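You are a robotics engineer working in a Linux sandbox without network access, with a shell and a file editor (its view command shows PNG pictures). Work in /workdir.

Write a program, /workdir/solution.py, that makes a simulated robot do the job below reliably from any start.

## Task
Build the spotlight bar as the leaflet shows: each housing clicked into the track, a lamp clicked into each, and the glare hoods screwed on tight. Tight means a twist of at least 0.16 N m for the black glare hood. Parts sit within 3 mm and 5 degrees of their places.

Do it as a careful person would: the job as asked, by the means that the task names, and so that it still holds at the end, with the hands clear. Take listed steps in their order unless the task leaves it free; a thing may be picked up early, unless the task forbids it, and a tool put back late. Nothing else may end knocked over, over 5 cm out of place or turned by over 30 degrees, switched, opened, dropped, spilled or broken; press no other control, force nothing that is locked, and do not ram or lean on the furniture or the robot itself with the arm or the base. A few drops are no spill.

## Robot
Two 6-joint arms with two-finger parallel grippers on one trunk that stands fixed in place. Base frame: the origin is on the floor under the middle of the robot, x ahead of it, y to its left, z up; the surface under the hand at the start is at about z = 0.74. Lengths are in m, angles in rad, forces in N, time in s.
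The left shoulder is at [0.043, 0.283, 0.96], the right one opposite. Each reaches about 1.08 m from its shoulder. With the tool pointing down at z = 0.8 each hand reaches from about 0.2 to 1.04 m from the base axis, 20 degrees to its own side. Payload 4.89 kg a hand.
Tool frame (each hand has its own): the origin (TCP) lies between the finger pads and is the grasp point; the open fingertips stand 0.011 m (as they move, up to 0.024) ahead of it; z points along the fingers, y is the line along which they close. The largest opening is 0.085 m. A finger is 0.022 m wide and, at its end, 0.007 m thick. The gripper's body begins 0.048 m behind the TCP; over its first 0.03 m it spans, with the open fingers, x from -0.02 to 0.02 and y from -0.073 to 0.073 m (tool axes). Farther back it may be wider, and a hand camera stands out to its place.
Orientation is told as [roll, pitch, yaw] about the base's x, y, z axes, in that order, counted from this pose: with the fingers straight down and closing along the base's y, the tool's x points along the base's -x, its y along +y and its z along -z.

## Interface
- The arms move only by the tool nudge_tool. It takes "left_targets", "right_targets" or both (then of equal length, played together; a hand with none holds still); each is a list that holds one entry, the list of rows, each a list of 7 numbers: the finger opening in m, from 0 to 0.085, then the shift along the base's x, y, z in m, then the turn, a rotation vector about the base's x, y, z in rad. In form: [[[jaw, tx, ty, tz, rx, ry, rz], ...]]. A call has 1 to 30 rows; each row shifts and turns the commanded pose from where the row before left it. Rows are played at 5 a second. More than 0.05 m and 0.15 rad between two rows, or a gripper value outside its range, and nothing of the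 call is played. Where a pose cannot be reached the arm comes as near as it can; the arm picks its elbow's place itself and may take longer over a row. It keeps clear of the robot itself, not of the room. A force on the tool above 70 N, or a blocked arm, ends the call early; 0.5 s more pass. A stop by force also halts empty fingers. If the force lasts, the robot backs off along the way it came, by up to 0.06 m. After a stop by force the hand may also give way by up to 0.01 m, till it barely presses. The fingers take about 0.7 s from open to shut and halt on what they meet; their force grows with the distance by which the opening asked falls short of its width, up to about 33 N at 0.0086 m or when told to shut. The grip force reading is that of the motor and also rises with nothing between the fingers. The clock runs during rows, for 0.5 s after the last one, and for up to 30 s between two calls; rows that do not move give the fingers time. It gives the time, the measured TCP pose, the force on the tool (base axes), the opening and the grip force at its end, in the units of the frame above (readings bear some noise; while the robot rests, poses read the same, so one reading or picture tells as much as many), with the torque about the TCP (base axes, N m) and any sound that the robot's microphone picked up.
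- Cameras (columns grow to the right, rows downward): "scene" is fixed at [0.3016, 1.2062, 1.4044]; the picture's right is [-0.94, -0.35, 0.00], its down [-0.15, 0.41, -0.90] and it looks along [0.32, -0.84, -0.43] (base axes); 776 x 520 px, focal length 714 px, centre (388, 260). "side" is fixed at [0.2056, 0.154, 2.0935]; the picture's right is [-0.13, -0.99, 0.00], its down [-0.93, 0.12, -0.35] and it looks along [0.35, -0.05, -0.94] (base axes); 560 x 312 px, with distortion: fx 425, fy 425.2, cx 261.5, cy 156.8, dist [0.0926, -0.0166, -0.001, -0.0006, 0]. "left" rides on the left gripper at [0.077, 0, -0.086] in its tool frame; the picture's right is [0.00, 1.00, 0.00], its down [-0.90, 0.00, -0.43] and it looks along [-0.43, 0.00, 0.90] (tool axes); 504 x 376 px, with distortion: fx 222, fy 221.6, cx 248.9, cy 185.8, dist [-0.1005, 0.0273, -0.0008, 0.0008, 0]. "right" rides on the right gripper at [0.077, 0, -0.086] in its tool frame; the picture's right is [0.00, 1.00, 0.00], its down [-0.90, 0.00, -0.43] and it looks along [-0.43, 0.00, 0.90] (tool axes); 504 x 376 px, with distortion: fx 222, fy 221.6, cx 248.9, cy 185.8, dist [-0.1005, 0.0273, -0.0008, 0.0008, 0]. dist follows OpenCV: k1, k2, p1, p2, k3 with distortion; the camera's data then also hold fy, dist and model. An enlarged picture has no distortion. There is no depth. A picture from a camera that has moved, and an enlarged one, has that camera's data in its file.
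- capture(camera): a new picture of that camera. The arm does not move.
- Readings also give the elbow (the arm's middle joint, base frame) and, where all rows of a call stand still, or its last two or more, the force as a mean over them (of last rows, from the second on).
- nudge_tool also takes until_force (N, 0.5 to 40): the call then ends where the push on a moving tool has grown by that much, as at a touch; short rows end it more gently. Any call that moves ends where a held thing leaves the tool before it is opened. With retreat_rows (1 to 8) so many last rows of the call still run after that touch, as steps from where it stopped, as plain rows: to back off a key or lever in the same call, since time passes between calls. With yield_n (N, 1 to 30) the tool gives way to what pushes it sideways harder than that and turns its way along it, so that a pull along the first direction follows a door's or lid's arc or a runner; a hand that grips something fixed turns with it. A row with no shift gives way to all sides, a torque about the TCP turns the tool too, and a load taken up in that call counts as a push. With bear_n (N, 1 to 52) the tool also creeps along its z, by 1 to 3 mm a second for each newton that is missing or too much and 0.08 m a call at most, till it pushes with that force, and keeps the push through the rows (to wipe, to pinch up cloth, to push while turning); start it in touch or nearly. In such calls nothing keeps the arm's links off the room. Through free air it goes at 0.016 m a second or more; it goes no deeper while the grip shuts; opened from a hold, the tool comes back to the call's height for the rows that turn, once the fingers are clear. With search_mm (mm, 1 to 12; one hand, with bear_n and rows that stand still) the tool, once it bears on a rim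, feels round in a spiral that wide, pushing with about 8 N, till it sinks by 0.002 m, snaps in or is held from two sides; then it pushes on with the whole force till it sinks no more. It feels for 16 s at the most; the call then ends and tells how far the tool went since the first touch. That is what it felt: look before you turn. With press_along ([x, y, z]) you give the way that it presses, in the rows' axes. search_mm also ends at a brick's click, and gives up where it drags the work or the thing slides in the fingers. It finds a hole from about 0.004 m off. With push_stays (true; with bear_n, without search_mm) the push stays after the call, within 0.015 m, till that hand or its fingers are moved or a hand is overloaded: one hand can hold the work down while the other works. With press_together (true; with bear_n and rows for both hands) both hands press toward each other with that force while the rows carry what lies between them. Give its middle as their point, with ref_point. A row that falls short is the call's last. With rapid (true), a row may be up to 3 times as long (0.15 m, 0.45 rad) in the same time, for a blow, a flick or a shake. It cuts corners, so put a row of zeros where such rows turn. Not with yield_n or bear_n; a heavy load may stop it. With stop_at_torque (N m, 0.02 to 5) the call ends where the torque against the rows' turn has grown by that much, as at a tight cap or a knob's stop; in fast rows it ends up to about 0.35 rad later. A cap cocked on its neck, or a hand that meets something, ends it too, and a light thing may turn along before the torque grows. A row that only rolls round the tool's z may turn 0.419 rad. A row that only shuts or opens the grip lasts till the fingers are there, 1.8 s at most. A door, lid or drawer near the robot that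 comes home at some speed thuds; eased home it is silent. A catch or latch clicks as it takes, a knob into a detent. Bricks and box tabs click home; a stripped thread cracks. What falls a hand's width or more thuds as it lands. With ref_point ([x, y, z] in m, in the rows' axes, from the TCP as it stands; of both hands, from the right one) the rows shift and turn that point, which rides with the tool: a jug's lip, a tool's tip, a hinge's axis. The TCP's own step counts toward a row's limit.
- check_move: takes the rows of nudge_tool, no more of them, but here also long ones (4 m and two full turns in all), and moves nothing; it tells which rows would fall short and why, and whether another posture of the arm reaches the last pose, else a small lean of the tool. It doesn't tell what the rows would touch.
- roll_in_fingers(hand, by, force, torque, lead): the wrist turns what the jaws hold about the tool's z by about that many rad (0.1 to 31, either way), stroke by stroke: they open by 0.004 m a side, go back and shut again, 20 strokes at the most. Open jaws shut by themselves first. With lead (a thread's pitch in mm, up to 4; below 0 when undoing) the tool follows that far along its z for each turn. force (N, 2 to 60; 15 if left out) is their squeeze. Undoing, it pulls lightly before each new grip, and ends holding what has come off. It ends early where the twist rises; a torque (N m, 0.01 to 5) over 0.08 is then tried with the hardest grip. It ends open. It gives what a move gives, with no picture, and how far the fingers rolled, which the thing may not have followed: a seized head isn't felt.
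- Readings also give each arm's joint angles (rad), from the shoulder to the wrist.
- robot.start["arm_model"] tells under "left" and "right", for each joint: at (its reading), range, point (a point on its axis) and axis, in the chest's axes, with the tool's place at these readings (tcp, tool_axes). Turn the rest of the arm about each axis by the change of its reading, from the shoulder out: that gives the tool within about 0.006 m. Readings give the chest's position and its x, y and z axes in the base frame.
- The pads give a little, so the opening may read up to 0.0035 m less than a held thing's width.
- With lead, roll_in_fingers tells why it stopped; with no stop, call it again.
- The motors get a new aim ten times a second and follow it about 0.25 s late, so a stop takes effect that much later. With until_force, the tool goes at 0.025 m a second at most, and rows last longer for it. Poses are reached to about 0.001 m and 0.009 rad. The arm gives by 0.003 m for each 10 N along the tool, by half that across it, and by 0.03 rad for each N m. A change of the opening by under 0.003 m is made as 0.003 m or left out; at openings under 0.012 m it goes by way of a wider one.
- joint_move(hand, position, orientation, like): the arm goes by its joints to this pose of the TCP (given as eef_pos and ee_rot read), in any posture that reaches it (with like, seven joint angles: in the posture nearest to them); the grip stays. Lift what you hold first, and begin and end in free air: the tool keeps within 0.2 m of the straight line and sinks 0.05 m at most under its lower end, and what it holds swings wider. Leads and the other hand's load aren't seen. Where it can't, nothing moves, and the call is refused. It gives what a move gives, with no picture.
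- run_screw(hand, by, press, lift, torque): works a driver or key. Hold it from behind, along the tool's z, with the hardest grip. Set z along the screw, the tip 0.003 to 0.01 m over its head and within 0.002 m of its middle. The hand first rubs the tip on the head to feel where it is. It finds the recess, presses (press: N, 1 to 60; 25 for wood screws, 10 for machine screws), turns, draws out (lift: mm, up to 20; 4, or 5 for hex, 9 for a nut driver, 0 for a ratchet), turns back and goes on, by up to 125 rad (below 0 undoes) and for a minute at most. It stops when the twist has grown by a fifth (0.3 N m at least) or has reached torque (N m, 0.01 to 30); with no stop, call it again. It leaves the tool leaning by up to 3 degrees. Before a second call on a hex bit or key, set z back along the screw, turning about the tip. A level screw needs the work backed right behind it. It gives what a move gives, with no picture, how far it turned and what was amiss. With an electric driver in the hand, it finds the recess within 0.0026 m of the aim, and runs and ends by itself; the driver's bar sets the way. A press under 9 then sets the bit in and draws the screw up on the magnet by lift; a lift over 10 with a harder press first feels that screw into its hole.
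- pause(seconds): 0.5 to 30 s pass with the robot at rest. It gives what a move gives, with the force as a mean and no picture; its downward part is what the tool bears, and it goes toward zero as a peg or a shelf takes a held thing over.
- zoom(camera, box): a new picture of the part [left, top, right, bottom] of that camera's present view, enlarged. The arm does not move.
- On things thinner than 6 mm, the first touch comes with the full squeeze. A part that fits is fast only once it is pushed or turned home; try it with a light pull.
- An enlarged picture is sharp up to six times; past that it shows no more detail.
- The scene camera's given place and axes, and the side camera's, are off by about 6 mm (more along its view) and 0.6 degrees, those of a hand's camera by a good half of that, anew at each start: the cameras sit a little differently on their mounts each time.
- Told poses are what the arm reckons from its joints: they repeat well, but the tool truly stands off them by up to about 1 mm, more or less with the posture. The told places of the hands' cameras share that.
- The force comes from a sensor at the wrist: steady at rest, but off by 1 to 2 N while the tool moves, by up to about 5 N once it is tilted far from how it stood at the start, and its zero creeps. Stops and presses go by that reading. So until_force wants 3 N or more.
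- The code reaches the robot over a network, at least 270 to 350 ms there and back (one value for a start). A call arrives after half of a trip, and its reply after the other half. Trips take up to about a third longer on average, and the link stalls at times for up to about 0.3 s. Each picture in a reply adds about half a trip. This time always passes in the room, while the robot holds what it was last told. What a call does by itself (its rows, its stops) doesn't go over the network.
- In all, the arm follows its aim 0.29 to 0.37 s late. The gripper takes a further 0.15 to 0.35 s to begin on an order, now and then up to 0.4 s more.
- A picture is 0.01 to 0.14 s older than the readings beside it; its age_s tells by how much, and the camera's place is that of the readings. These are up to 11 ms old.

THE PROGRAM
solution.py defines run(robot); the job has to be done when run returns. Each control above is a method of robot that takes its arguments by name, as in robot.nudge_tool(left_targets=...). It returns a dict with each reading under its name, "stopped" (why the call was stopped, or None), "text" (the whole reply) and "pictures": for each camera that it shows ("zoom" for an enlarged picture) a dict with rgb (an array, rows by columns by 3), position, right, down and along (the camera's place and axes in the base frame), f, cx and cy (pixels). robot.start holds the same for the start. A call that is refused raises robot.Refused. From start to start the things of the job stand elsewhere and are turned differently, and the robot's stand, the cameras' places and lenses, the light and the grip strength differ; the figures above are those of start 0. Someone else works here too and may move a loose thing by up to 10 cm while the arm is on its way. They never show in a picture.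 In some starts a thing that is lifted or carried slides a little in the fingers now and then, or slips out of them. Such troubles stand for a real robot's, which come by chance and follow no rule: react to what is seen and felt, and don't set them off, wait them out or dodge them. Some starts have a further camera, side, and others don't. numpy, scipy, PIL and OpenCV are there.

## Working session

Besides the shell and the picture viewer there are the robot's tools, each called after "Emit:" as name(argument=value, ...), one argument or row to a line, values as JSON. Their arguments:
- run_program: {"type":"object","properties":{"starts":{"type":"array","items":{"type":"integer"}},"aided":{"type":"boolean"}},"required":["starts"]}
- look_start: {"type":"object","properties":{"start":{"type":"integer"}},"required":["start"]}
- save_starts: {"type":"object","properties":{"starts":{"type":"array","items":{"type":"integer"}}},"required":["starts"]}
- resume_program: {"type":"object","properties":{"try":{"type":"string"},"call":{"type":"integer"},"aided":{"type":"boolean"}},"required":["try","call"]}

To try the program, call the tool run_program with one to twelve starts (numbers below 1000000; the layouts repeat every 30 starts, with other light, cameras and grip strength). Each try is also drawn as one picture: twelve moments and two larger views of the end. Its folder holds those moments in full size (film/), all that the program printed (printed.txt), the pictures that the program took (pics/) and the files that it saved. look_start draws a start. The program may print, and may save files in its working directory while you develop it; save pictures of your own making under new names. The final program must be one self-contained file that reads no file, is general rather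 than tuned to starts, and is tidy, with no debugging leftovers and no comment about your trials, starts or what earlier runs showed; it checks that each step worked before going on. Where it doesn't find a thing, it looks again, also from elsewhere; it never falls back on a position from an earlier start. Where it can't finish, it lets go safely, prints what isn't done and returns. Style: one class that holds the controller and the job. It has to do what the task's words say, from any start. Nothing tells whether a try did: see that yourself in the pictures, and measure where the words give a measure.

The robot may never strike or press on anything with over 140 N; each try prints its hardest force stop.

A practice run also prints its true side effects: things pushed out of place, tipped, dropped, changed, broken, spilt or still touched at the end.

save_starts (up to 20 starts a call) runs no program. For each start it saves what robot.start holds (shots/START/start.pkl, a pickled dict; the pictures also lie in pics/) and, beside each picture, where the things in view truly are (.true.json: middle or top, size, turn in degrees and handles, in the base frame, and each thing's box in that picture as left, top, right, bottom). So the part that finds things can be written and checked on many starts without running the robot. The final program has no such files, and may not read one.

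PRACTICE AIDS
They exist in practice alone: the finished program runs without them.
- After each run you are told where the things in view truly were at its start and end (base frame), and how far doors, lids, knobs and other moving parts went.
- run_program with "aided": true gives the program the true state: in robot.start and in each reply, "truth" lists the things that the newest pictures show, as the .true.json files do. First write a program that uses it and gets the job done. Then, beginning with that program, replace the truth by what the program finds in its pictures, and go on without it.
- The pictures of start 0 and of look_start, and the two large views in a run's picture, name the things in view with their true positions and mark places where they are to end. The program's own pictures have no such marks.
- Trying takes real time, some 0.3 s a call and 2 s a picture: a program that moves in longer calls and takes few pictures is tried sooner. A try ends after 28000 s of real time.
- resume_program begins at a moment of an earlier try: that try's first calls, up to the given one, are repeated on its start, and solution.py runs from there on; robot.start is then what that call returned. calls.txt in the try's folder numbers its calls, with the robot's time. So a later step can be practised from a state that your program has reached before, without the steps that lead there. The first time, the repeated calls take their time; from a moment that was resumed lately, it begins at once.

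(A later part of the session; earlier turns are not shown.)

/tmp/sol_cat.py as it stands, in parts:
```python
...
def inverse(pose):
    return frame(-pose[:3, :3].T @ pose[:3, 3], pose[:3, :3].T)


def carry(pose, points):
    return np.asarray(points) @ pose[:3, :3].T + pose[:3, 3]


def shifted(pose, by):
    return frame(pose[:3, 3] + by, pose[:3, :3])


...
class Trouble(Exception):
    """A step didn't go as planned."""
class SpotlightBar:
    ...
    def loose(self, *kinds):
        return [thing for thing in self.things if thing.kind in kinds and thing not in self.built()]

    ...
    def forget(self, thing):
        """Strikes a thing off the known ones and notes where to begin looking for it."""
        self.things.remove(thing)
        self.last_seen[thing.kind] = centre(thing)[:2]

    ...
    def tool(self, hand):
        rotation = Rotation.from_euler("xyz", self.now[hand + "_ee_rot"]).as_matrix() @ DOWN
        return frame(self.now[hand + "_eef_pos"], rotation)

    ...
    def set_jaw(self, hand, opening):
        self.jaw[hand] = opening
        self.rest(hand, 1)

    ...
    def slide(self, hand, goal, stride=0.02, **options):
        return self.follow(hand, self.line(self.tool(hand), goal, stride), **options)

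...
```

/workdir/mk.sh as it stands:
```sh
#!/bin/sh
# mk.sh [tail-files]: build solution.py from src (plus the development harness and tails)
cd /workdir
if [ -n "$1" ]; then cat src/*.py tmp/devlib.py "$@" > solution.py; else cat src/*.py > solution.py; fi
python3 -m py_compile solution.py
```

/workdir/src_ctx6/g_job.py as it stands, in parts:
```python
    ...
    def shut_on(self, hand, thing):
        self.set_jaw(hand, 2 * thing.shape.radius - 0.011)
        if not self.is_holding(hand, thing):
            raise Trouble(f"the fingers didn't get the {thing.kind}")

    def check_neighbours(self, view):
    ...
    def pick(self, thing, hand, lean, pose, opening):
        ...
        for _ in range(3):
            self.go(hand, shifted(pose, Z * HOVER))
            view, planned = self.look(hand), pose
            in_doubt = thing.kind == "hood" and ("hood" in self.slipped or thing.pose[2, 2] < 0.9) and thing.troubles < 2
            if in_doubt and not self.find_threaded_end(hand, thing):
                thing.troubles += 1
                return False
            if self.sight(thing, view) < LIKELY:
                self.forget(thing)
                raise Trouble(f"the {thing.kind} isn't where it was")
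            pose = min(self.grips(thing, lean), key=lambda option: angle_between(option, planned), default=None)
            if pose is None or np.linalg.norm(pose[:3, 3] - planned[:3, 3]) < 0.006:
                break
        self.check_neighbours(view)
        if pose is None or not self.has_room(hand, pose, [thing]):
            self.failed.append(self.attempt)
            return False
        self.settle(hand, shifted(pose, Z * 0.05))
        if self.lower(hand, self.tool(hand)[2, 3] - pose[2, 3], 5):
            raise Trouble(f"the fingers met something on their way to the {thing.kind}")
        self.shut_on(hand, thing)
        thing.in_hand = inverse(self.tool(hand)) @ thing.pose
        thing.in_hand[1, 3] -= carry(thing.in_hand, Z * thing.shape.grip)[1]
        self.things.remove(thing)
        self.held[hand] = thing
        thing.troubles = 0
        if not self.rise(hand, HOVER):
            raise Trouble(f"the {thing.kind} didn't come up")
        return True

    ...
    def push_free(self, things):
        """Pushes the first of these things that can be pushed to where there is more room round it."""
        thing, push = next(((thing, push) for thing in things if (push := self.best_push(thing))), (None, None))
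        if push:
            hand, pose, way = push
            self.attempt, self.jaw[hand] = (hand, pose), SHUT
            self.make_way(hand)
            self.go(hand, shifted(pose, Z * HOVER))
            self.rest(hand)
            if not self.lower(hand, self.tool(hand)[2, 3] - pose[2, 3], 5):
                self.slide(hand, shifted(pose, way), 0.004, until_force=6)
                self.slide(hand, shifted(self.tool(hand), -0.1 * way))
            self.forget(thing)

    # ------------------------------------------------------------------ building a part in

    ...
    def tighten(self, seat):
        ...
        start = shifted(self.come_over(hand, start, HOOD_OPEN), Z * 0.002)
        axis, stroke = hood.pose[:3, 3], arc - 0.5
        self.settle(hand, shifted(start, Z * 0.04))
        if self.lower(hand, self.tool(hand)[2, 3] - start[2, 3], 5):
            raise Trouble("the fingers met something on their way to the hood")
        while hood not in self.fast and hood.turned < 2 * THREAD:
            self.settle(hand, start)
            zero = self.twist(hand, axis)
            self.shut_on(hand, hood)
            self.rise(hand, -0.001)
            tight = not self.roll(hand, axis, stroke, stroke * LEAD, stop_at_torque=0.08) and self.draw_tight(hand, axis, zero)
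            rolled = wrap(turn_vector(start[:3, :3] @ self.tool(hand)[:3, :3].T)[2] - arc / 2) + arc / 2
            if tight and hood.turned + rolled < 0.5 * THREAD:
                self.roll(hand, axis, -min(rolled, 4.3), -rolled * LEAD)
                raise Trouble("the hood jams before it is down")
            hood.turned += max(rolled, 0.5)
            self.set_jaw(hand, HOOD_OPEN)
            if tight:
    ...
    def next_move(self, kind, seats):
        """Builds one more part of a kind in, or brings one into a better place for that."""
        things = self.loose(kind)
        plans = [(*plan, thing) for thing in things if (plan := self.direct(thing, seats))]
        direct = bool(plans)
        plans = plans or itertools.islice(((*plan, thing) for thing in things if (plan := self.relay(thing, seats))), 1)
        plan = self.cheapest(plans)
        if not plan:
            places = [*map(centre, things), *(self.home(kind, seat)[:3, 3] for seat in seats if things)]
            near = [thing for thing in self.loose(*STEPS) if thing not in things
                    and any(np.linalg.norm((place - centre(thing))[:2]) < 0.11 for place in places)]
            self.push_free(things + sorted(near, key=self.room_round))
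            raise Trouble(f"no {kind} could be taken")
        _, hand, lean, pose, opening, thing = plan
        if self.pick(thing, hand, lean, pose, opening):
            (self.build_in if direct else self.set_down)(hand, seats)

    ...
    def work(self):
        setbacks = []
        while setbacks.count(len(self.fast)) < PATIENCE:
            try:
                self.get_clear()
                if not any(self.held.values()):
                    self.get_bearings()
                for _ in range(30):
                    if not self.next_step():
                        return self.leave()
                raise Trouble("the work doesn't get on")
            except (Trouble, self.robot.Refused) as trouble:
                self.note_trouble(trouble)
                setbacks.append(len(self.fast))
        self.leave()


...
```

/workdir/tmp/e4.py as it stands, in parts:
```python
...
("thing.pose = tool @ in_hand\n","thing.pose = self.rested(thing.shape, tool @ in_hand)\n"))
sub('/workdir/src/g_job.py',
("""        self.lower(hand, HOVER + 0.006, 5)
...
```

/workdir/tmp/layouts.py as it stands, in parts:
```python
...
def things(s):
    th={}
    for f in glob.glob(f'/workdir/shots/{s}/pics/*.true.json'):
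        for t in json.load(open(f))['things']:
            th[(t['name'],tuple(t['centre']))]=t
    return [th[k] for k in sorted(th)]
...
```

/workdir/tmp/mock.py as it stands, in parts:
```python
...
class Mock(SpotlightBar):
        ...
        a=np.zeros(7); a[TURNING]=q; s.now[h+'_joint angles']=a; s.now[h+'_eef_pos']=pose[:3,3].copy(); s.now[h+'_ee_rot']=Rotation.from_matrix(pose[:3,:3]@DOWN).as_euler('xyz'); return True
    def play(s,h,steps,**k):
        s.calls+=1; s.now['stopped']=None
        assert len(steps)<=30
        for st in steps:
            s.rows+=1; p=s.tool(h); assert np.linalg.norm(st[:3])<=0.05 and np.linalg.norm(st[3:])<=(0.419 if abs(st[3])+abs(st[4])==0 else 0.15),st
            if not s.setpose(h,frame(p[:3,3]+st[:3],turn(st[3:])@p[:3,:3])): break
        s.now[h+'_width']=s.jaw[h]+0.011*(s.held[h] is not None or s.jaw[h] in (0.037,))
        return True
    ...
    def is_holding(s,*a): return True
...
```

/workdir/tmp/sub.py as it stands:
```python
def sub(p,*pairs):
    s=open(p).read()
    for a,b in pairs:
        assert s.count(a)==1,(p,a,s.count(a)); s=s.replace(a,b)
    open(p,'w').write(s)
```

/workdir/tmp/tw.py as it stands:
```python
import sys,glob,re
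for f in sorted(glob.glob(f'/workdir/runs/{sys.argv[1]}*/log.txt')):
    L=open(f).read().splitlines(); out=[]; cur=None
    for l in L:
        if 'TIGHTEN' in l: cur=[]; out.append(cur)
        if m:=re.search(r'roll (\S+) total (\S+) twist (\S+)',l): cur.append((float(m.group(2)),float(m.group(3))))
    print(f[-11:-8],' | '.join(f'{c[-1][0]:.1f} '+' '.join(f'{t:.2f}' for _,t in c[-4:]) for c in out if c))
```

View /workdir/tmp/m.png

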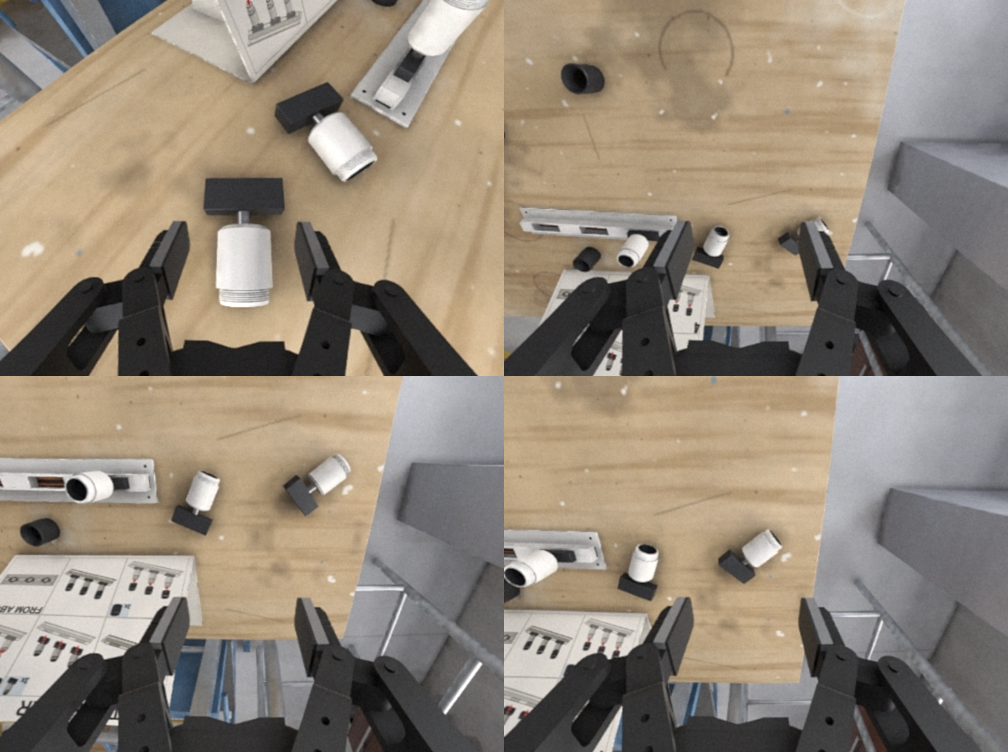

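```bash
cd /workdir; cat > /tmp/e2.py <<'EOF'
exec(open('/workdir/tmp/sub.py').read())
sub('/workdir/src/g_job.py',
("""        self.shut_on(hand, thing)
        thing.in_hand = inverse(self.tool(hand)) @ thing.pose
        thing.in_hand[1, 3] -= carry(thing.in_hand, Z * thing.shape.grip)[1]
        self.things.remove(thing)
""","""        self.forget(thing)
        self.shut_on(hand, thing)
        thing.in_hand = inverse(self.tool(hand)) @ thing.pose
        thing.in_hand[1, 3] -= carry(thing.in_hand, Z * thing.shape.grip)[1]
"""),
("""            self.push_free(things + sorted(near, key=self.room_round))
""","""            self.push_free(things + sorted(near, key=self.room_round))
            for thing in self.loose(kind):
                self.forget(thing)
"""))
EOF
python3 /tmp/e2.py; grep -n "last_seen" src/*.py
```

```text
src/c_motion.py:41:        self.last_seen, self.slipped = {}, set()
src/c_motion.py:78:        self.last_seen[thing.kind] = centre(thing)[:2]
src/c_motion.py:211:            self.held[hand], self.last_seen[load.kind] = None, self.tool(hand)[:2, 3]
src/e_find.py:194:        lost = kind in STEPS and kind in self.last_seen and self.calibrated
src/e_find.py:201:            yield self.seek_fallen(views, kind, self.last_seen[kind] + spots)
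```

```bash
cd /workdir; cp src_ctx6/g_job.py src/g_job.py; cat > /tmp/e2.py <<'EOF'
exec(open('/workdir/tmp/sub.py').read())
sub('/workdir/src/g_job.py',
("""        self.set_jaw(hand, 2 * thing.shape.radius - 0.011)
        if not self.is_holding(hand, thing):
            raise Trouble(f"the fingers didn't get the {thing.kind}")
""","""        \"\"\"Shuts the fingers on a thing; tells whether they got it.\"\"\"
        self.set_jaw(hand, 2 * thing.shape.radius - 0.011)
        return self.is_holding(hand, thing)
"""),
("""        self.shut_on(hand, thing)
""","""        if not self.shut_on(hand, thing):
            self.forget(thing)
            raise Trouble(f"the fingers didn't get the {thing.kind}")
"""),
("""            self.shut_on(hand, hood)
""","""            if not self.shut_on(hand, hood):
                raise Trouble("the fingers didn't get the hood")
"""),
('''        """Pushes the first of these things that can be pushed to where there is more room round it."""''',
'''        """Pushes the first of these things that can be pushed to where it has more room; tells whether one could."""'''),
("""                self.slide(hand, shifted(self.tool(hand), -0.1 * way))
            self.forget(thing)
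""","""                self.slide(hand, shifted(self.tool(hand), -0.1 * way))
            self.forget(thing)
        return bool(push)
"""),
("""            self.push_free(things + sorted(near, key=self.room_round))
""","""            if not self.push_free(things + sorted(near, key=self.room_round)):
                for thing in things:
                    self.forget(thing)
"""),
("except (Trouble, self.robot.Refused) as trouble:","except (Trouble, self.robot.Refused, ValueError) as trouble:"))
EOF
python3 /tmp/e2.py; ./mk.sh tmp/dev1.py; python3 -c "import numpy as np; print(np.__version__, issubclass(np.linalg.LinAlgError, ValueError))"; sed -i 's/def play(s,h,steps/def shut_on(s,*a): super().shut_on(*a); return True\n    def play(s,h,steps/' tmp/mock.py; timeout 500 python3 tmp/mock.py 1 7
```

```text
2.3.5 True
1 [0, 3, 3, 3, 1] ok 11s 154 58 1359 cal5 cal5 hou:l0.8 hou:l0.8 hou:l-2.4 DOWN hou:l0.8 lam:r0.0 lam:r0.0 lam:r0.0 hoo:l0.0 [r4.5/0.0] hoo:r0.0 [r4.5/0.0] hoo:r0.0 [l4.5/0.0]
7 [0, 3, 3, 3, 1] ok 10s 155 58 1342 cal5 cal5 hou:l0.8 hou:l0.9 hou:l1.6 DOWN hou:l0.8 lam:r0.0 lam:r0.0 lam:r0.0 hoo:l0.0 [r4.5/0.0] hoo:r0.0 [r4.5/0.0] hoo:r0.0 [r4.5/0.0]
```

Emit:
run_program(
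  starts=[444,445,446,447,448,449,450,451,452,453,454,455],
)

```text
start 444: the program ran to its end; ended at 898 s after 312 calls; force stops 0; side effects: none; picture: runs/029_start444/film.png
truly, at the start (base frame, m): white lighting track middle [0.683, -0.091, 0.753], turned -179.0 degrees; white spot housing middle [0.715, 0.068, 0.762], turned 137.0 degrees; white spot housing middle [0.732, 0.22, 0.762], turned 31.0 degrees; white spot housing middle [0.794, 0.032, 0.762], turned 56.0 degrees; reflector lamp middle [0.627, -0.402, 0.782], turned -110.0 degrees; reflector lamp middle [0.691, -0.425, 0.782], turned -110.0 degrees; reflector lamp middle [0.755, -0.448, 0.782], turned -110.0 degrees; black glare hood middle [0.544, 0.051, 0.762], turned 111.0 degrees; black glare hood middle [0.425, -0.248, 0.762], turned 134.0 degrees; black glare hood middle [0.582, -0.284, 0.762], turned 49.0 degrees; wooden lamp block middle [0.691, -0.425, 0.757], turned -110.0 degrees
truly, at the end (base frame, m): white lighting track middle [0.682, -0.092, 0.753], turned -179.0 degrees; white spot housing middle [0.807, -0.089, 0.8], turned 1.0 degrees; white spot housing middle [0.557, -0.095, 0.8], turned 1.0 degrees; white spot housing middle [0.682, -0.092, 0.8], turned 1.0 degrees; reflector lamp middle [0.557, -0.095, 0.844], turned -79.0 degrees; reflector lamp middle [0.807, -0.089, 0.844], turned -109.0 degrees; reflector lamp middle [0.682, -0.092, 0.844], turned -109.0 degrees; black glare hood middle [0.682, -0.092, 0.863], turned 115.0 degrees; black glare hood middle [0.807, -0.089, 0.863], turned 162.0 degrees; black glare hood middle [0.557, -0.095, 0.863], turned 88.0 degrees
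fast 9 calls 312 real 1327 | [60] SET DOWN

start 445: the program ran to its end; ended at 924 s after 312 calls; force stops 0; side effects: none; picture: runs/029_start445/film.png
truly, at the start (base frame, m): white lighting track middle [0.747, -0.034, 0.753], turned -89.0 degrees; white spot housing middle [0.572, 0.07, 0.762], turned 52.0 degrees; white spot housing middle [0.781, 0.245, 0.762], turned -88.0 degrees; white spot housing middle [0.875, 0.101, 0.762], turned 139.0 degrees; reflector lamp middle [0.761, -0.31, 0.782], turned -84.0 degrees; reflector lamp middle [0.829, -0.303, 0.782], turned -84.0 degrees; reflector lamp middle [0.896, -0.296, 0.782], turned -84.0 degrees; black glare hood middle [0.884, 0.241, 0.762], turned 118.0 degrees; black glare hood middle [0.651, -0.097, 0.762], turned -140.0 degrees; black glare hood middle [0.88, -0.104, 0.762], turned -107.0 degrees; wooden lamp block middle [0.829, -0.303, 0.757], turned -84.0 degrees
truly, at the end (base frame, m): white lighting track middle [0.747, -0.033, 0.753], turned -89.0 degrees; white spot housing middle [0.745, 0.092, 0.8], turned 90.0 degrees; white spot housing middle [0.748, -0.158, 0.8], turned 91.0 degrees; white spot housing middle [0.747, -0.033, 0.8], turned 91.0 degrees; reflector lamp middle [0.745, 0.092, 0.844], turned -51.0 degrees; reflector lamp middle [0.747, -0.033, 0.844], turned -53.0 degrees; reflector lamp middle [0.748, -0.158, 0.844], turned -84.0 degrees; black glare hood middle [0.745, 0.092, 0.863], turned 90.0 degrees; black glare hood middle [0.747, -0.033, 0.863], turned -123.0 degrees; black glare hood middle [0.748, -0.158, 0.863], turned -92.0 degrees
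fast 9 calls 312 real 1321 | [83] SET DOWN

start 446: the program ran to its end; ended at 963 s after 312 calls; force stops 0; side effects: none; picture: runs/029_start446/film.png
truly, at the start (base frame, m): white lighting track middle [0.762, 0.038, 0.753], turned -88.0 degrees; white spot housing middle [0.801, 0.507, 0.762], turned -22.0 degrees; white spot housing middle [0.521, 0.309, 0.762], turned -146.0 degrees; white spot housing middle [0.968, 0.403, 0.762], turned 69.0 degrees; reflector lamp middle [0.648, -0.274, 0.782], turned -78.0 degrees; reflector lamp middle [0.715, -0.26, 0.782], turned -78.0 degrees; reflector lamp middle [0.781, -0.245, 0.782], turned -78.0 degrees; black glare hood middle [0.566, -0.02, 0.762], turned 121.0 degrees; black glare hood middle [0.639, 0.177, 0.762], turned -136.0 degrees; black glare hood middle [0.881, 0.134, 0.762], turned -144.0 degrees; wooden lamp block middle [0.715, -0.26, 0.757], turned -78.0 degrees
truly, at the end (base frame, m): white lighting track middle [0.761, 0.038, 0.753], turned -88.0 degrees; white spot housing middle [0.761, 0.038, 0.8], turned 92.0 degrees; white spot housing middle [0.756, 0.163, 0.8], turned 92.0 degrees; white spot housing middle [0.765, -0.087, 0.8], turned 92.0 degrees; reflector lamp middle [0.765, -0.087, 0.844], turned -76.0 degrees; reflector lamp middle [0.761, 0.038, 0.844], turned -47.0 degrees; reflector lamp middle [0.756, 0.163, 0.844], turned -47.0 degrees; black glare hood middle [0.761, 0.038, 0.863], turned 137.0 degrees; black glare hood middle [0.765, -0.087, 0.863], turned -155.0 degrees; black glare hood middle [0.756, 0.163, 0.863], turned -102.0 degrees
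fast 9 calls 312 real 1412 | [78] SET DOWN

start 447: the program ran to its end; ended at 934 s after 323 calls; force stops 0; side effects: none; picture: runs/029_start447/film.png
truly, at the start (base frame, m): white lighting track middle [0.672, 0.014, 0.753], turned -87.0 degrees; white spot housing middle [0.457, 0.219, 0.762], turned -130.0 degrees; white spot housing middle [0.645, 0.334, 0.762], turned -145.0 degrees; white spot housing middle [0.914, 0.292, 0.762], turned -176.0 degrees; reflector lamp middle [0.639, -0.364, 0.782], turned -75.0 degrees; reflector lamp middle [0.705, -0.347, 0.782], turned -75.0 degrees; reflector lamp middle [0.771, -0.33, 0.782], turned -75.0 degrees; black glare hood middle [0.454, -0.136, 0.762], turned -161.0 degrees; black glare hood middle [0.574, 0.006, 0.762], turned -84.0 degrees; black glare hood middle [0.788, 0.03, 0.762], turned -117.0 degrees; wooden lamp block middle [0.705, -0.347, 0.757], turned -75.0 degrees
truly, at the end (base frame, m): white lighting track middle [0.672, 0.014, 0.753], turned -87.0 degrees; white spot housing middle [0.678, -0.111, 0.8], turned 93.0 degrees; white spot housing middle [0.672, 0.014, 0.8], turned 92.0 degrees; white spot housing middle [0.666, 0.139, 0.8], turned 92.0 degrees; reflector lamp middle [0.678, -0.111, 0.844], turned -72.0 degrees; reflector lamp middle [0.672, 0.014, 0.844], turned -43.0 degrees; reflector lamp middle [0.666, 0.139, 0.844], turned -43.0 degrees; black glare hood middle [0.678, -0.111, 0.863], turned -150.0 degrees; black glare hood middle [0.666, 0.139, 0.863], turned -67.0 degrees; black glare hood middle [0.672, 0.014, 0.863], turned -107.0 degrees
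fast 9 calls 323 real 1392 | the hood isn't where it was.

start 448: the program ran to its end; ended at 904 s after 305 calls; force stops 0; side effects: none; picture: runs/029_start448/film.png
truly, at the start (base frame, m): white lighting track middle [0.646, 0.091, 0.753], turned -85.0 degrees; white spot housing middle [0.513, 0.411, 0.762], turned -67.0 degrees; white spot housing middle [0.468, 0.224, 0.762], turned 155.0 degrees; white spot housing middle [0.802, 0.489, 0.762], turned 31.0 degrees; reflector lamp middle [0.53, -0.206, 0.782], turned -91.0 degrees; reflector lamp middle [0.598, -0.208, 0.782], turned -91.0 degrees; reflector lamp middle [0.666, -0.209, 0.782], turned -91.0 degrees; black glare hood middle [0.773, 0.144, 0.762], turned -56.0 degrees; black glare hood middle [0.774, 0.001, 0.762], turned -139.0 degrees; black glare hood middle [0.502, -0.022, 0.762], turned 76.0 degrees; wooden lamp block middle [0.598, -0.208, 0.757], turned -91.0 degrees; leaflet middle [0.936, 0.082, 0.873], turned -94.0 degrees
truly, at the end (base frame, m): white lighting track middle [0.647, 0.092, 0.753], turned -85.0 degrees; white spot housing middle [0.658, -0.033, 0.8], turned 95.0 degrees; white spot housing middle [0.636, 0.216, 0.8], turned 95.0 degrees; white spot housing middle [0.647, 0.092, 0.8], turned 95.0 degrees; reflector lamp middle [0.636, 0.216, 0.844], turned -53.0 degrees; reflector lamp middle [0.658, -0.033, 0.844], turned -84.0 degrees; reflector lamp middle [0.647, 0.092, 0.844], turned -56.0 degrees; black glare hood middle [0.647, 0.092, 0.863], turned -73.0 degrees; black glare hood middle [0.636, 0.216, 0.863], turned -91.0 degrees; black glare hood middle [0.658, -0.033, 0.863], turned 90.0 degrees
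fast 9 calls 305 real 1334 |

start 449: the program ran to its end; ended at 867 s after 298 calls; force stops 0; side effects: none; picture: runs/029_start449/film.png
truly, at the start (base frame, m): white lighting track middle [0.672, -0.051, 0.753], turned -88.0 degrees; white spot housing middle [0.374, 0.121, 0.762], turned -36.0 degrees; white spot housing middle [0.539, 0.321, 0.762], turned -17.0 degrees; white spot housing middle [0.774, -0.06, 0.762], turned -175.0 degrees; reflector lamp middle [0.684, -0.36, 0.782], turned -85.0 degrees; reflector lamp middle [0.752, -0.353, 0.782], turned -85.0 degrees; reflector lamp middle [0.82, -0.347, 0.782], turned -85.0 degrees; black glare hood middle [0.551, 0.182, 0.762], turned -11.0 degrees; black glare hood middle [0.545, 0.011, 0.762], turned -56.0 degrees; black glare hood middle [0.729, -0.441, 0.762], turned 178.0 degrees; wooden lamp block middle [0.752, -0.353, 0.757], turned -85.0 degrees; leaflet middle [0.945, -0.062, 0.873], turned -87.0 degrees
truly, at the end (base frame, m): white lighting track middle [0.673, -0.051, 0.753], turned -88.0 degrees; white spot housing middle [0.669, 0.074, 0.8], turned 92.0 degrees; white spot housing middle [0.673, -0.051, 0.8], turned 92.0 degrees; white spot housing middle [0.677, -0.176, 0.8], turned 92.0 degrees; reflector lamp middle [0.673, -0.051, 0.844], turned -50.0 degrees; reflector lamp middle [0.677, -0.176, 0.844], turned -83.0 degrees; reflector lamp middle [0.669, 0.074, 0.844], turned -50.0 degrees; black glare hood middle [0.669, 0.074, 0.863], turned -24.0 degrees; black glare hood middle [0.673, -0.051, 0.863], turned -43.0 degrees; black glare hood middle [0.677, -0.176, 0.863], turned -134.0 degrees
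fast 9 calls 298 real 1322 |

start 450: the program ran to its end; ended at 895 s after 307 calls; force stops 0; side effects: none; picture: runs/029_start450/film.png
truly, at the start (base frame, m): white lighting track middle [0.756, 0.08, 0.753], turned 79.0 degrees; white spot housing middle [0.505, 0.395, 0.762], turned -166.0 degrees; white spot housing middle [0.876, 0.455, 0.762], turned 162.0 degrees; white spot housing middle [0.639, 0.374, 0.762], turned -135.0 degrees; reflector lamp middle [0.665, -0.221, 0.782], turned -118.0 degrees; reflector lamp middle [0.724, -0.253, 0.782], turned -118.0 degrees; reflector lamp middle [0.784, -0.286, 0.782], turned -118.0 degrees; black glare hood middle [0.767, 0.377, 0.762], turned -146.0 degrees; black glare hood middle [0.58, 0.009, 0.762], turned 132.0 degrees; black glare hood middle [0.622, -0.111, 0.762], turned 90.0 degrees; wooden lamp block middle [0.724, -0.253, 0.757], turned -118.0 degrees; leaflet middle [0.988, 0.163, 0.873], turned -89.0 degrees
truly, at the end (base frame, m): white lighting track middle [0.755, 0.081, 0.753], turned 78.0 degrees; white spot housing middle [0.78, 0.203, 0.8], turned 78.0 degrees; white spot housing middle [0.73, -0.042, 0.8], turned 78.0 degrees; white spot housing middle [0.755, 0.081, 0.8], turned 78.0 degrees; reflector lamp middle [0.755, 0.081, 0.844], turned -100.0 degrees; reflector lamp middle [0.78, 0.203, 0.844], turned -98.0 degrees; reflector lamp middle [0.73, -0.042, 0.844], turned -101.0 degrees; black glare hood middle [0.78, 0.203, 0.863], turned -156.0 degrees; black glare hood middle [0.73, -0.042, 0.863], turned 136.0 degrees; black glare hood middle [0.755, 0.081, 0.863], turned 122.0 degrees
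fast 9 calls 307 real 1338 | [77] SET DOWN

start 451: the program ran to its end; ended at 897 s after 312 calls; force stops 0; side effects: none; picture: runs/029_start451/film.png
truly, at the start (base frame, m): white lighting track middle [0.72, -0.079, 0.753], turned -85.0 degrees; white spot housing middle [0.591, 0.082, 0.762], turned 35.0 degrees; white spot housing middle [0.927, 0.185, 0.762], turned 21.0 degrees; white spot housing middle [0.807, 0.338, 0.762], turned 135.0 degrees; reflector lamp middle [0.524, -0.401, 0.782], turned -66.0 degrees; reflector lamp middle [0.586, -0.373, 0.782], turned -66.0 degrees; reflector lamp middle [0.648, -0.346, 0.782], turned -66.0 degrees; black glare hood middle [0.834, -0.057, 0.762], turned -160.0 degrees; black glare hood middle [0.56, -0.105, 0.762], turned 98.0 degrees; black glare hood middle [0.502, -0.218, 0.762], turned 14.0 degrees; wooden lamp block middle [0.586, -0.373, 0.757], turned -66.0 degrees
truly, at the end (base frame, m): white lighting track middle [0.72, -0.079, 0.753], turned -86.0 degrees; white spot housing middle [0.71, 0.045, 0.8], turned 95.0 degrees; white spot housing middle [0.729, -0.204, 0.8], turned 95.0 degrees; white spot housing middle [0.72, -0.079, 0.8], turned 95.0 degrees; reflector lamp middle [0.72, -0.079, 0.844], turned -62.0 degrees; reflector lamp middle [0.71, 0.045, 0.844], turned -32.0 degrees; reflector lamp middle [0.729, -0.204, 0.844], turned -62.0 degrees; black glare hood middle [0.71, 0.045, 0.863], turned -172.0 degrees; black glare hood middle [0.72, -0.079, 0.863], turned 118.0 degrees; black glare hood middle [0.729, -0.204, 0.863], turned 32.0 degrees; wooden lamp block middle [0.586, -0.373, 0.757], turned -66.0 degrees
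fast 9 calls 312 real 1320 | [76] SET DOWN

start 452: the program ran to its end; ended at 916 s after 302 calls; force stops 0; side effects: none; picture: runs/029_start452/film.png
truly, at the start (base frame, m): white lighting track middle [0.771, 0.019, 0.753], turned -89.0 degrees; white spot housing middle [0.435, 0.209, 0.762], turned -11.0 degrees; white spot housing middle [0.657, 0.297, 0.762], turned -170.0 degrees; white spot housing middle [0.619, 0.06, 0.762], turned -37.0 degrees; reflector lamp middle [0.506, -0.266, 0.782], turned -93.0 degrees; reflector lamp middle [0.574, -0.27, 0.782], turned -93.0 degrees; reflector lamp middle [0.642, -0.273, 0.782], turned -93.0 degrees; black glare hood middle [0.646, -0.1, 0.762], turned -163.0 degrees; black glare hood middle [0.481, 0.045, 0.762], turned -13.0 degrees; black glare hood middle [0.771, -0.322, 0.762], turned -42.0 degrees; wooden lamp block middle [0.574, -0.27, 0.757], turned -93.0 degrees; leaflet middle [0.949, 0.029, 0.873], turned -91.0 degrees
truly, at the end (base frame, m): white lighting track middle [0.77, 0.019, 0.753], turned -89.0 degrees; white spot housing middle [0.768, 0.144, 0.8], turned 91.0 degrees; white spot housing middle [0.77, 0.019, 0.8], turned 91.0 degrees; white spot housing middle [0.771, -0.106, 0.8], turned 91.0 degrees; reflector lamp middle [0.77, 0.019, 0.844], turned -63.0 degrees; reflector lamp middle [0.771, -0.106, 0.844], turned -93.0 degrees; reflector lamp middle [0.768, 0.144, 0.844], turned -64.0 degrees; black glare hood middle [0.768, 0.144, 0.863], turned -117.0 degrees; black glare hood middle [0.77, 0.019, 0.863], turned -1.0 degrees; black glare hood middle [0.771, -0.106, 0.863], turned -25.0 degrees
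fast 9 calls 302 real 1371 |

start 453: the program ran to its end; ended at 939 s after 332 calls; force stops 0; side effects: none; picture: runs/029_start453/film.png
truly, at the start (base frame, m): white lighting track middle [0.518, -0.156, 0.753], turned 180.0 degrees; white spot housing middle [0.724, 0.122, 0.762], turned 64.0 degrees; white spot housing middle [0.653, 0.299, 0.762], turned 59.0 degrees; white spot housing middle [0.51, 0.189, 0.762], turned -6.0 degrees; reflector lamp middle [0.688, -0.353, 0.782], turned -55.0 degrees; reflector lamp middle [0.743, -0.314, 0.782], turned -55.0 degrees; reflector lamp middle [0.799, -0.275, 0.782], turned -55.0 degrees; black glare hood middle [0.56, -0.044, 0.762], turned 132.0 degrees; black glare hood middle [0.572, -0.4, 0.762], turned -9.0 degrees; black glare hood middle [0.676, -0.026, 0.762], turned 154.0 degrees; wooden lamp block middle [0.743, -0.314, 0.757], turned -55.0 degrees
truly, at the end (base frame, m): white lighting track middle [0.518, -0.157, 0.753], turned 180.0 degrees; white spot housing middle [0.643, -0.158, 0.8], turned -1.0 degrees; white spot housing middle [0.393, -0.157, 0.8], turned 0.0 degrees; white spot housing middle [0.518, -0.157, 0.8], turned 0.0 degrees; reflector lamp middle [0.518, -0.157, 0.844], turned -25.0 degrees; reflector lamp middle [0.643, -0.158, 0.844], turned -55.0 degrees; reflector lamp middle [0.393, -0.157, 0.844], turned -25.0 degrees; black glare hood middle [0.643, -0.158, 0.863], turned 132.0 degrees; black glare hood middle [0.518, -0.157, 0.863], turned 53.0 degrees; black glare hood middle [0.393, -0.157, 0.863], turned 173.0 degrees
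fast 9 calls 332 real 1449 | [75] SET DOWN | the hood isn't where it was.

start 454: the program ran to its end; ended at 896 s after 308 calls; force stops 0; side effects: none; picture: runs/029_start454/film.png
truly, at the start (base frame, m): white lighting track middle [0.68, -0.099, 0.753], turned -88.0 degrees; white spot housing middle [0.432, 0.055, 0.762], turned -167.0 degrees; white spot housing middle [0.807, -0.011, 0.762], turned -180.0 degrees; white spot housing middle [0.498, 0.0, 0.762], turned 138.0 degrees; reflector lamp middle [0.733, -0.42, 0.782], turned -103.0 degrees; reflector lamp middle [0.799, -0.435, 0.782], turned -103.0 degrees; reflector lamp middle [0.865, -0.45, 0.782], turned -103.0 degrees; black glare hood middle [0.526, -0.207, 0.762], turned 118.0 degrees; black glare hood middle [0.789, -0.255, 0.762], turned 154.0 degrees; black glare hood middle [0.8, -0.16, 0.762], turned 166.0 degrees; wooden lamp block middle [0.799, -0.435, 0.757], turned -103.0 degrees; leaflet middle [0.963, -0.077, 0.873], turned -90.0 degrees
truly, at the end (base frame, m): white lighting track middle [0.678, -0.099, 0.753], turned -88.0 degrees; white spot housing middle [0.682, -0.224, 0.8], turned 92.0 degrees; white spot housing middle [0.674, 0.026, 0.8], turned 91.0 degrees; white spot housing middle [0.678, -0.099, 0.8], turned 92.0 degrees; reflector lamp middle [0.682, -0.224, 0.844], turned -101.0 degrees; reflector lamp middle [0.674, 0.026, 0.844], turned -71.0 degrees; reflector lamp middle [0.678, -0.099, 0.844], turned -101.0 degrees; black glare hood middle [0.678, -0.099, 0.863], turned 147.0 degrees; black glare hood middle [0.674, 0.026, 0.863], turned 166.0 degrees; black glare hood middle [0.682, -0.224, 0.863], turned 162.0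 degrees
fast 9 calls 308 real 1332 |

start 455: the program ran to its end; ended at 909 s after 307 calls; force stops 0; side effects: none; picture: runs/029_start455/film.png
truly, at the start (base frame, m): white lighting track middle [0.673, -0.051, 0.753], turned -88.0 degrees; white spot housing middle [0.389, 0.265, 0.762], turned 176.0 degrees; white spot housing middle [0.733, 0.246, 0.762], turned 118.0 degrees; white spot housing middle [0.817, 0.101, 0.762], turned 138.0 degrees; reflector lamp middle [0.557, -0.323, 0.782], turned -97.0 degrees; reflector lamp middle [0.624, -0.332, 0.782], turned -97.0 degrees; reflector lamp middle [0.692, -0.341, 0.782], turned -97.0 degrees; black glare hood middle [0.552, 0.208, 0.762], turned -62.0 degrees; black glare hood middle [0.506, -0.074, 0.762], turned 101.0 degrees; black glare hood middle [0.778, -0.014, 0.762], turned -47.0 degrees; wooden lamp block middle [0.624, -0.332, 0.757], turned -97.0 degrees; leaflet middle [0.959, -0.025, 0.873], turned -90.0 degrees
truly, at the end (base frame, m): white lighting track middle [0.672, -0.052, 0.753], turned -88.0 degrees; white spot housing middle [0.672, -0.052, 0.8], turned 92.0 degrees; white spot housing middle [0.667, 0.073, 0.8], turned 92.0 degrees; white spot housing middle [0.677, -0.177, 0.8], turned 93.0 degrees; reflector lamp middle [0.667, 0.073, 0.844], turned -66.0 degrees; reflector lamp middle [0.672, -0.052, 0.844], turned -69.0 degrees; reflector lamp middle [0.677, -0.177, 0.844], turned -96.0 degrees; black glare hood middle [0.677, -0.177, 0.863], turned -86.0 degrees; black glare hood middle [0.667, 0.073, 0.863], turned 113.0 degrees; black glare hood middle [0.672, -0.052, 0.863], turned -38.0 degrees
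fast 9 calls 307 real 1327 | [77] SET DOWN
```

```bash
cd /workdir; cat runs/02[789]*/tap.txt | grep -o "heard[^'\"]*" | sort | uniq -c; python3 tmp/tw.py 029; grep -e '] bar' -e PICK -e TIGHTEN -e '] press' -e '] left' runs/029_start454/log.txt | cut -c1-100
```

```text
    216 heard: snap
444 18.7 0.17 0.20 0.25 0.27 | 18.6 0.13 0.16 0.20 0.23 | 18.6 -0.11 0.16 0.18 0.23
445 18.7 0.14 0.15 0.18 0.22 | 18.7 -0.15 0.17 0.19 0.23 | 18.7 0.12 0.16 0.20 0.23
446 18.7 0.18 0.24 0.24 0.28 | 18.7 0.14 0.18 0.21 0.24 | 18.6 -0.13 0.15 0.21 0.25
447 18.7 0.15 0.18 0.21 0.25 | 18.8 0.17 0.21 0.22 0.29 | 18.7 0.19 0.21 0.22 0.26
448 18.7 0.14 0.17 0.19 0.24 | 18.6 0.14 0.19 0.22 0.25 | 18.7 0.18 0.21 0.24 0.27
449 18.7 0.15 0.19 0.22 0.25 | 18.7 0.17 0.20 0.22 0.26 | 18.7 0.13 0.18 0.21 0.24
450 18.7 0.18 0.22 0.23 0.27 | 18.7 0.19 0.22 0.25 0.27 | 18.7 0.18 0.20 0.24 0.27
451 18.7 0.14 0.17 0.22 0.25 | 18.7 0.16 0.19 0.23 0.26 | 18.7 0.16 0.19 0.22 0.25
452 18.6 0.10 0.15 0.19 0.23 | 18.6 0.13 0.16 0.19 0.23 | 18.6 0.15 0.15 0.20 0.24
453 18.7 0.15 0.18 0.22 0.25 | 18.7 0.16 0.21 0.23 0.26 | 18.6 0.17 0.18 0.22 0.25
454 18.7 0.14 0.18 0.19 0.24 | 18.7 0.17 0.19 0.22 0.27 | 18.7 0.15 0.17 0.22 0.25
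455 18.7 0.17 0.20 0.20 0.26 | 18.7 0.15 0.16 0.20 0.24 | 18.7 -0.14 0.17 0.20 0.24
[39] PICK housing right 0.79 [0.4269 0.0742 0.7674] 0.063
[49] bar [-0.2 -0.4 -0.3] 0.0013 share 0.9
[50] bar [ 0.1 -0.3  0.3] -0.0006 share 1.0
[54] left 1.1 [4.1 1.1 4.4]
[55] press True 1 [ 3.4  3.6 27.7]
[57] PICK housing right 0.79 [0.511  0.0145 0.768 ] 0.063
[66] bar [-0.1 -0.4  0.1] -0.001 share 0.93
[67] bar [ 0.  -0.2  0. ] -0.0003 share 1.0
[70] left 0.9 [4.  1.8 1.2]
[71] press True 1 [ 2.4 -0.3 27.4]
[73] PICK housing left 0.79 [0.8058 0.0086 0.7676] 0.063
[83] bar [-0.6 -1.5  0.5] -0.005 share 0.91
[84] bar [ 0.  -0.1 -0.1] 0.0002 share 0.98
[86] left 1.3 [-0.4 -0.5  2.9]
[87] press True 1 [-1.7  1.8 26.4]
[89] PICK lamp right 0.0 [ 0.733  -0.4193  0.8167] 0.053
[99] bar [ 0.4  1.6 -0.4] 0.0041 share 0.88
[100] bar [ 0.1 -0.4  0.2] 0.0003 share 0.95
[102] left 0.1 [0.  0.4 0.1]
[103] press True 1 [-6.5 -1.6 28.1]
[105] PICK lamp right 0.0 [ 0.7992 -0.4346  0.8167] 0.053
[115] bar [-0.4  0.9 -0.3] 0.0019 share 0.93
[116] bar [ 0.2 -0.4  0.1] -0.002 share 0.88
[119] left -0.1 [-0.5 -0.6  1.1]
[120] press True 1 [-6.1 -3.8 27.7]
[122] PICK lamp right 0.0 [ 0.8655 -0.4498  0.8167] 0.053
[132] bar [-0.5  0.7 -0.8] 0.0017 share 0.85
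[133] bar [ 0.2 -0.3  0.5] -0.0008 share 0.95
[135] left -0.3 [-0.5  0.1  0.7]
[136] press True 1 [-6.  -2.7 27.2]
[138] PICK hood left 0.0 [ 0.5251 -0.2069  0.7781] 0.067
[148] bar [-0.1  0.1  0.1] -0.0014 share 0.83
[149] bar [0.4 0.  0.3] -0.0006 share 0.87
[151] left 5.0 [0.3 0.2 1.9]
[153] TIGHTEN 1
[156] bar [-0.3 -0.5 -0.8] 0.0038 share 0.87
[193] PICK hood right 0.0 [ 0.7993 -0.1601  0.778 ] 0.067
[202] bar [-0.   0.  -0.1] -0.0041 share 0.84
[203] bar [ 0.3 -0.2  0.2] 0.0012 share 0.87
[206] left 4.9 [-0.4  0.2  0.3]
[208] TIGHTEN 2
[210] bar [-0.3 -0.8 -0.2] 0.0 share 0.93
[248] PICK hood right 0.0 [ 0.7897 -0.2553  0.7779] 0.067
[257] bar [-0.1  0.1  0.4] -0.001 share 0.9
[258] bar [-0.  -0.3 -0.1] -0.0026 share 0.81
[261] left 4.6 [-0.9 -0.1  1.1]
[263] TIGHTEN 0
[266] bar [ 0.3 -0.4  0.4] -0.0042 share 0.93
```

```bash
cd /workdir; sed -i "s/^QUOTA = .*/QUOTA = {'housing': 1, 'lamp': 1, 'hood': 1}; UPTO = 10; FUSES = [0, 0, 0, 1, 2]; LATE = 0.85/" tmp/sab.py; ./mk.sh tmp/dev1.py tmp/sab.py; cp -r src src_ctx7a; tail -2 solution.py
```

```text
QUOTA = {'housing': 1, 'lamp': 1, 'hood': 1}; UPTO = 10; FUSES = [0, 0, 0, 1, 2]; LATE = 0.85
```

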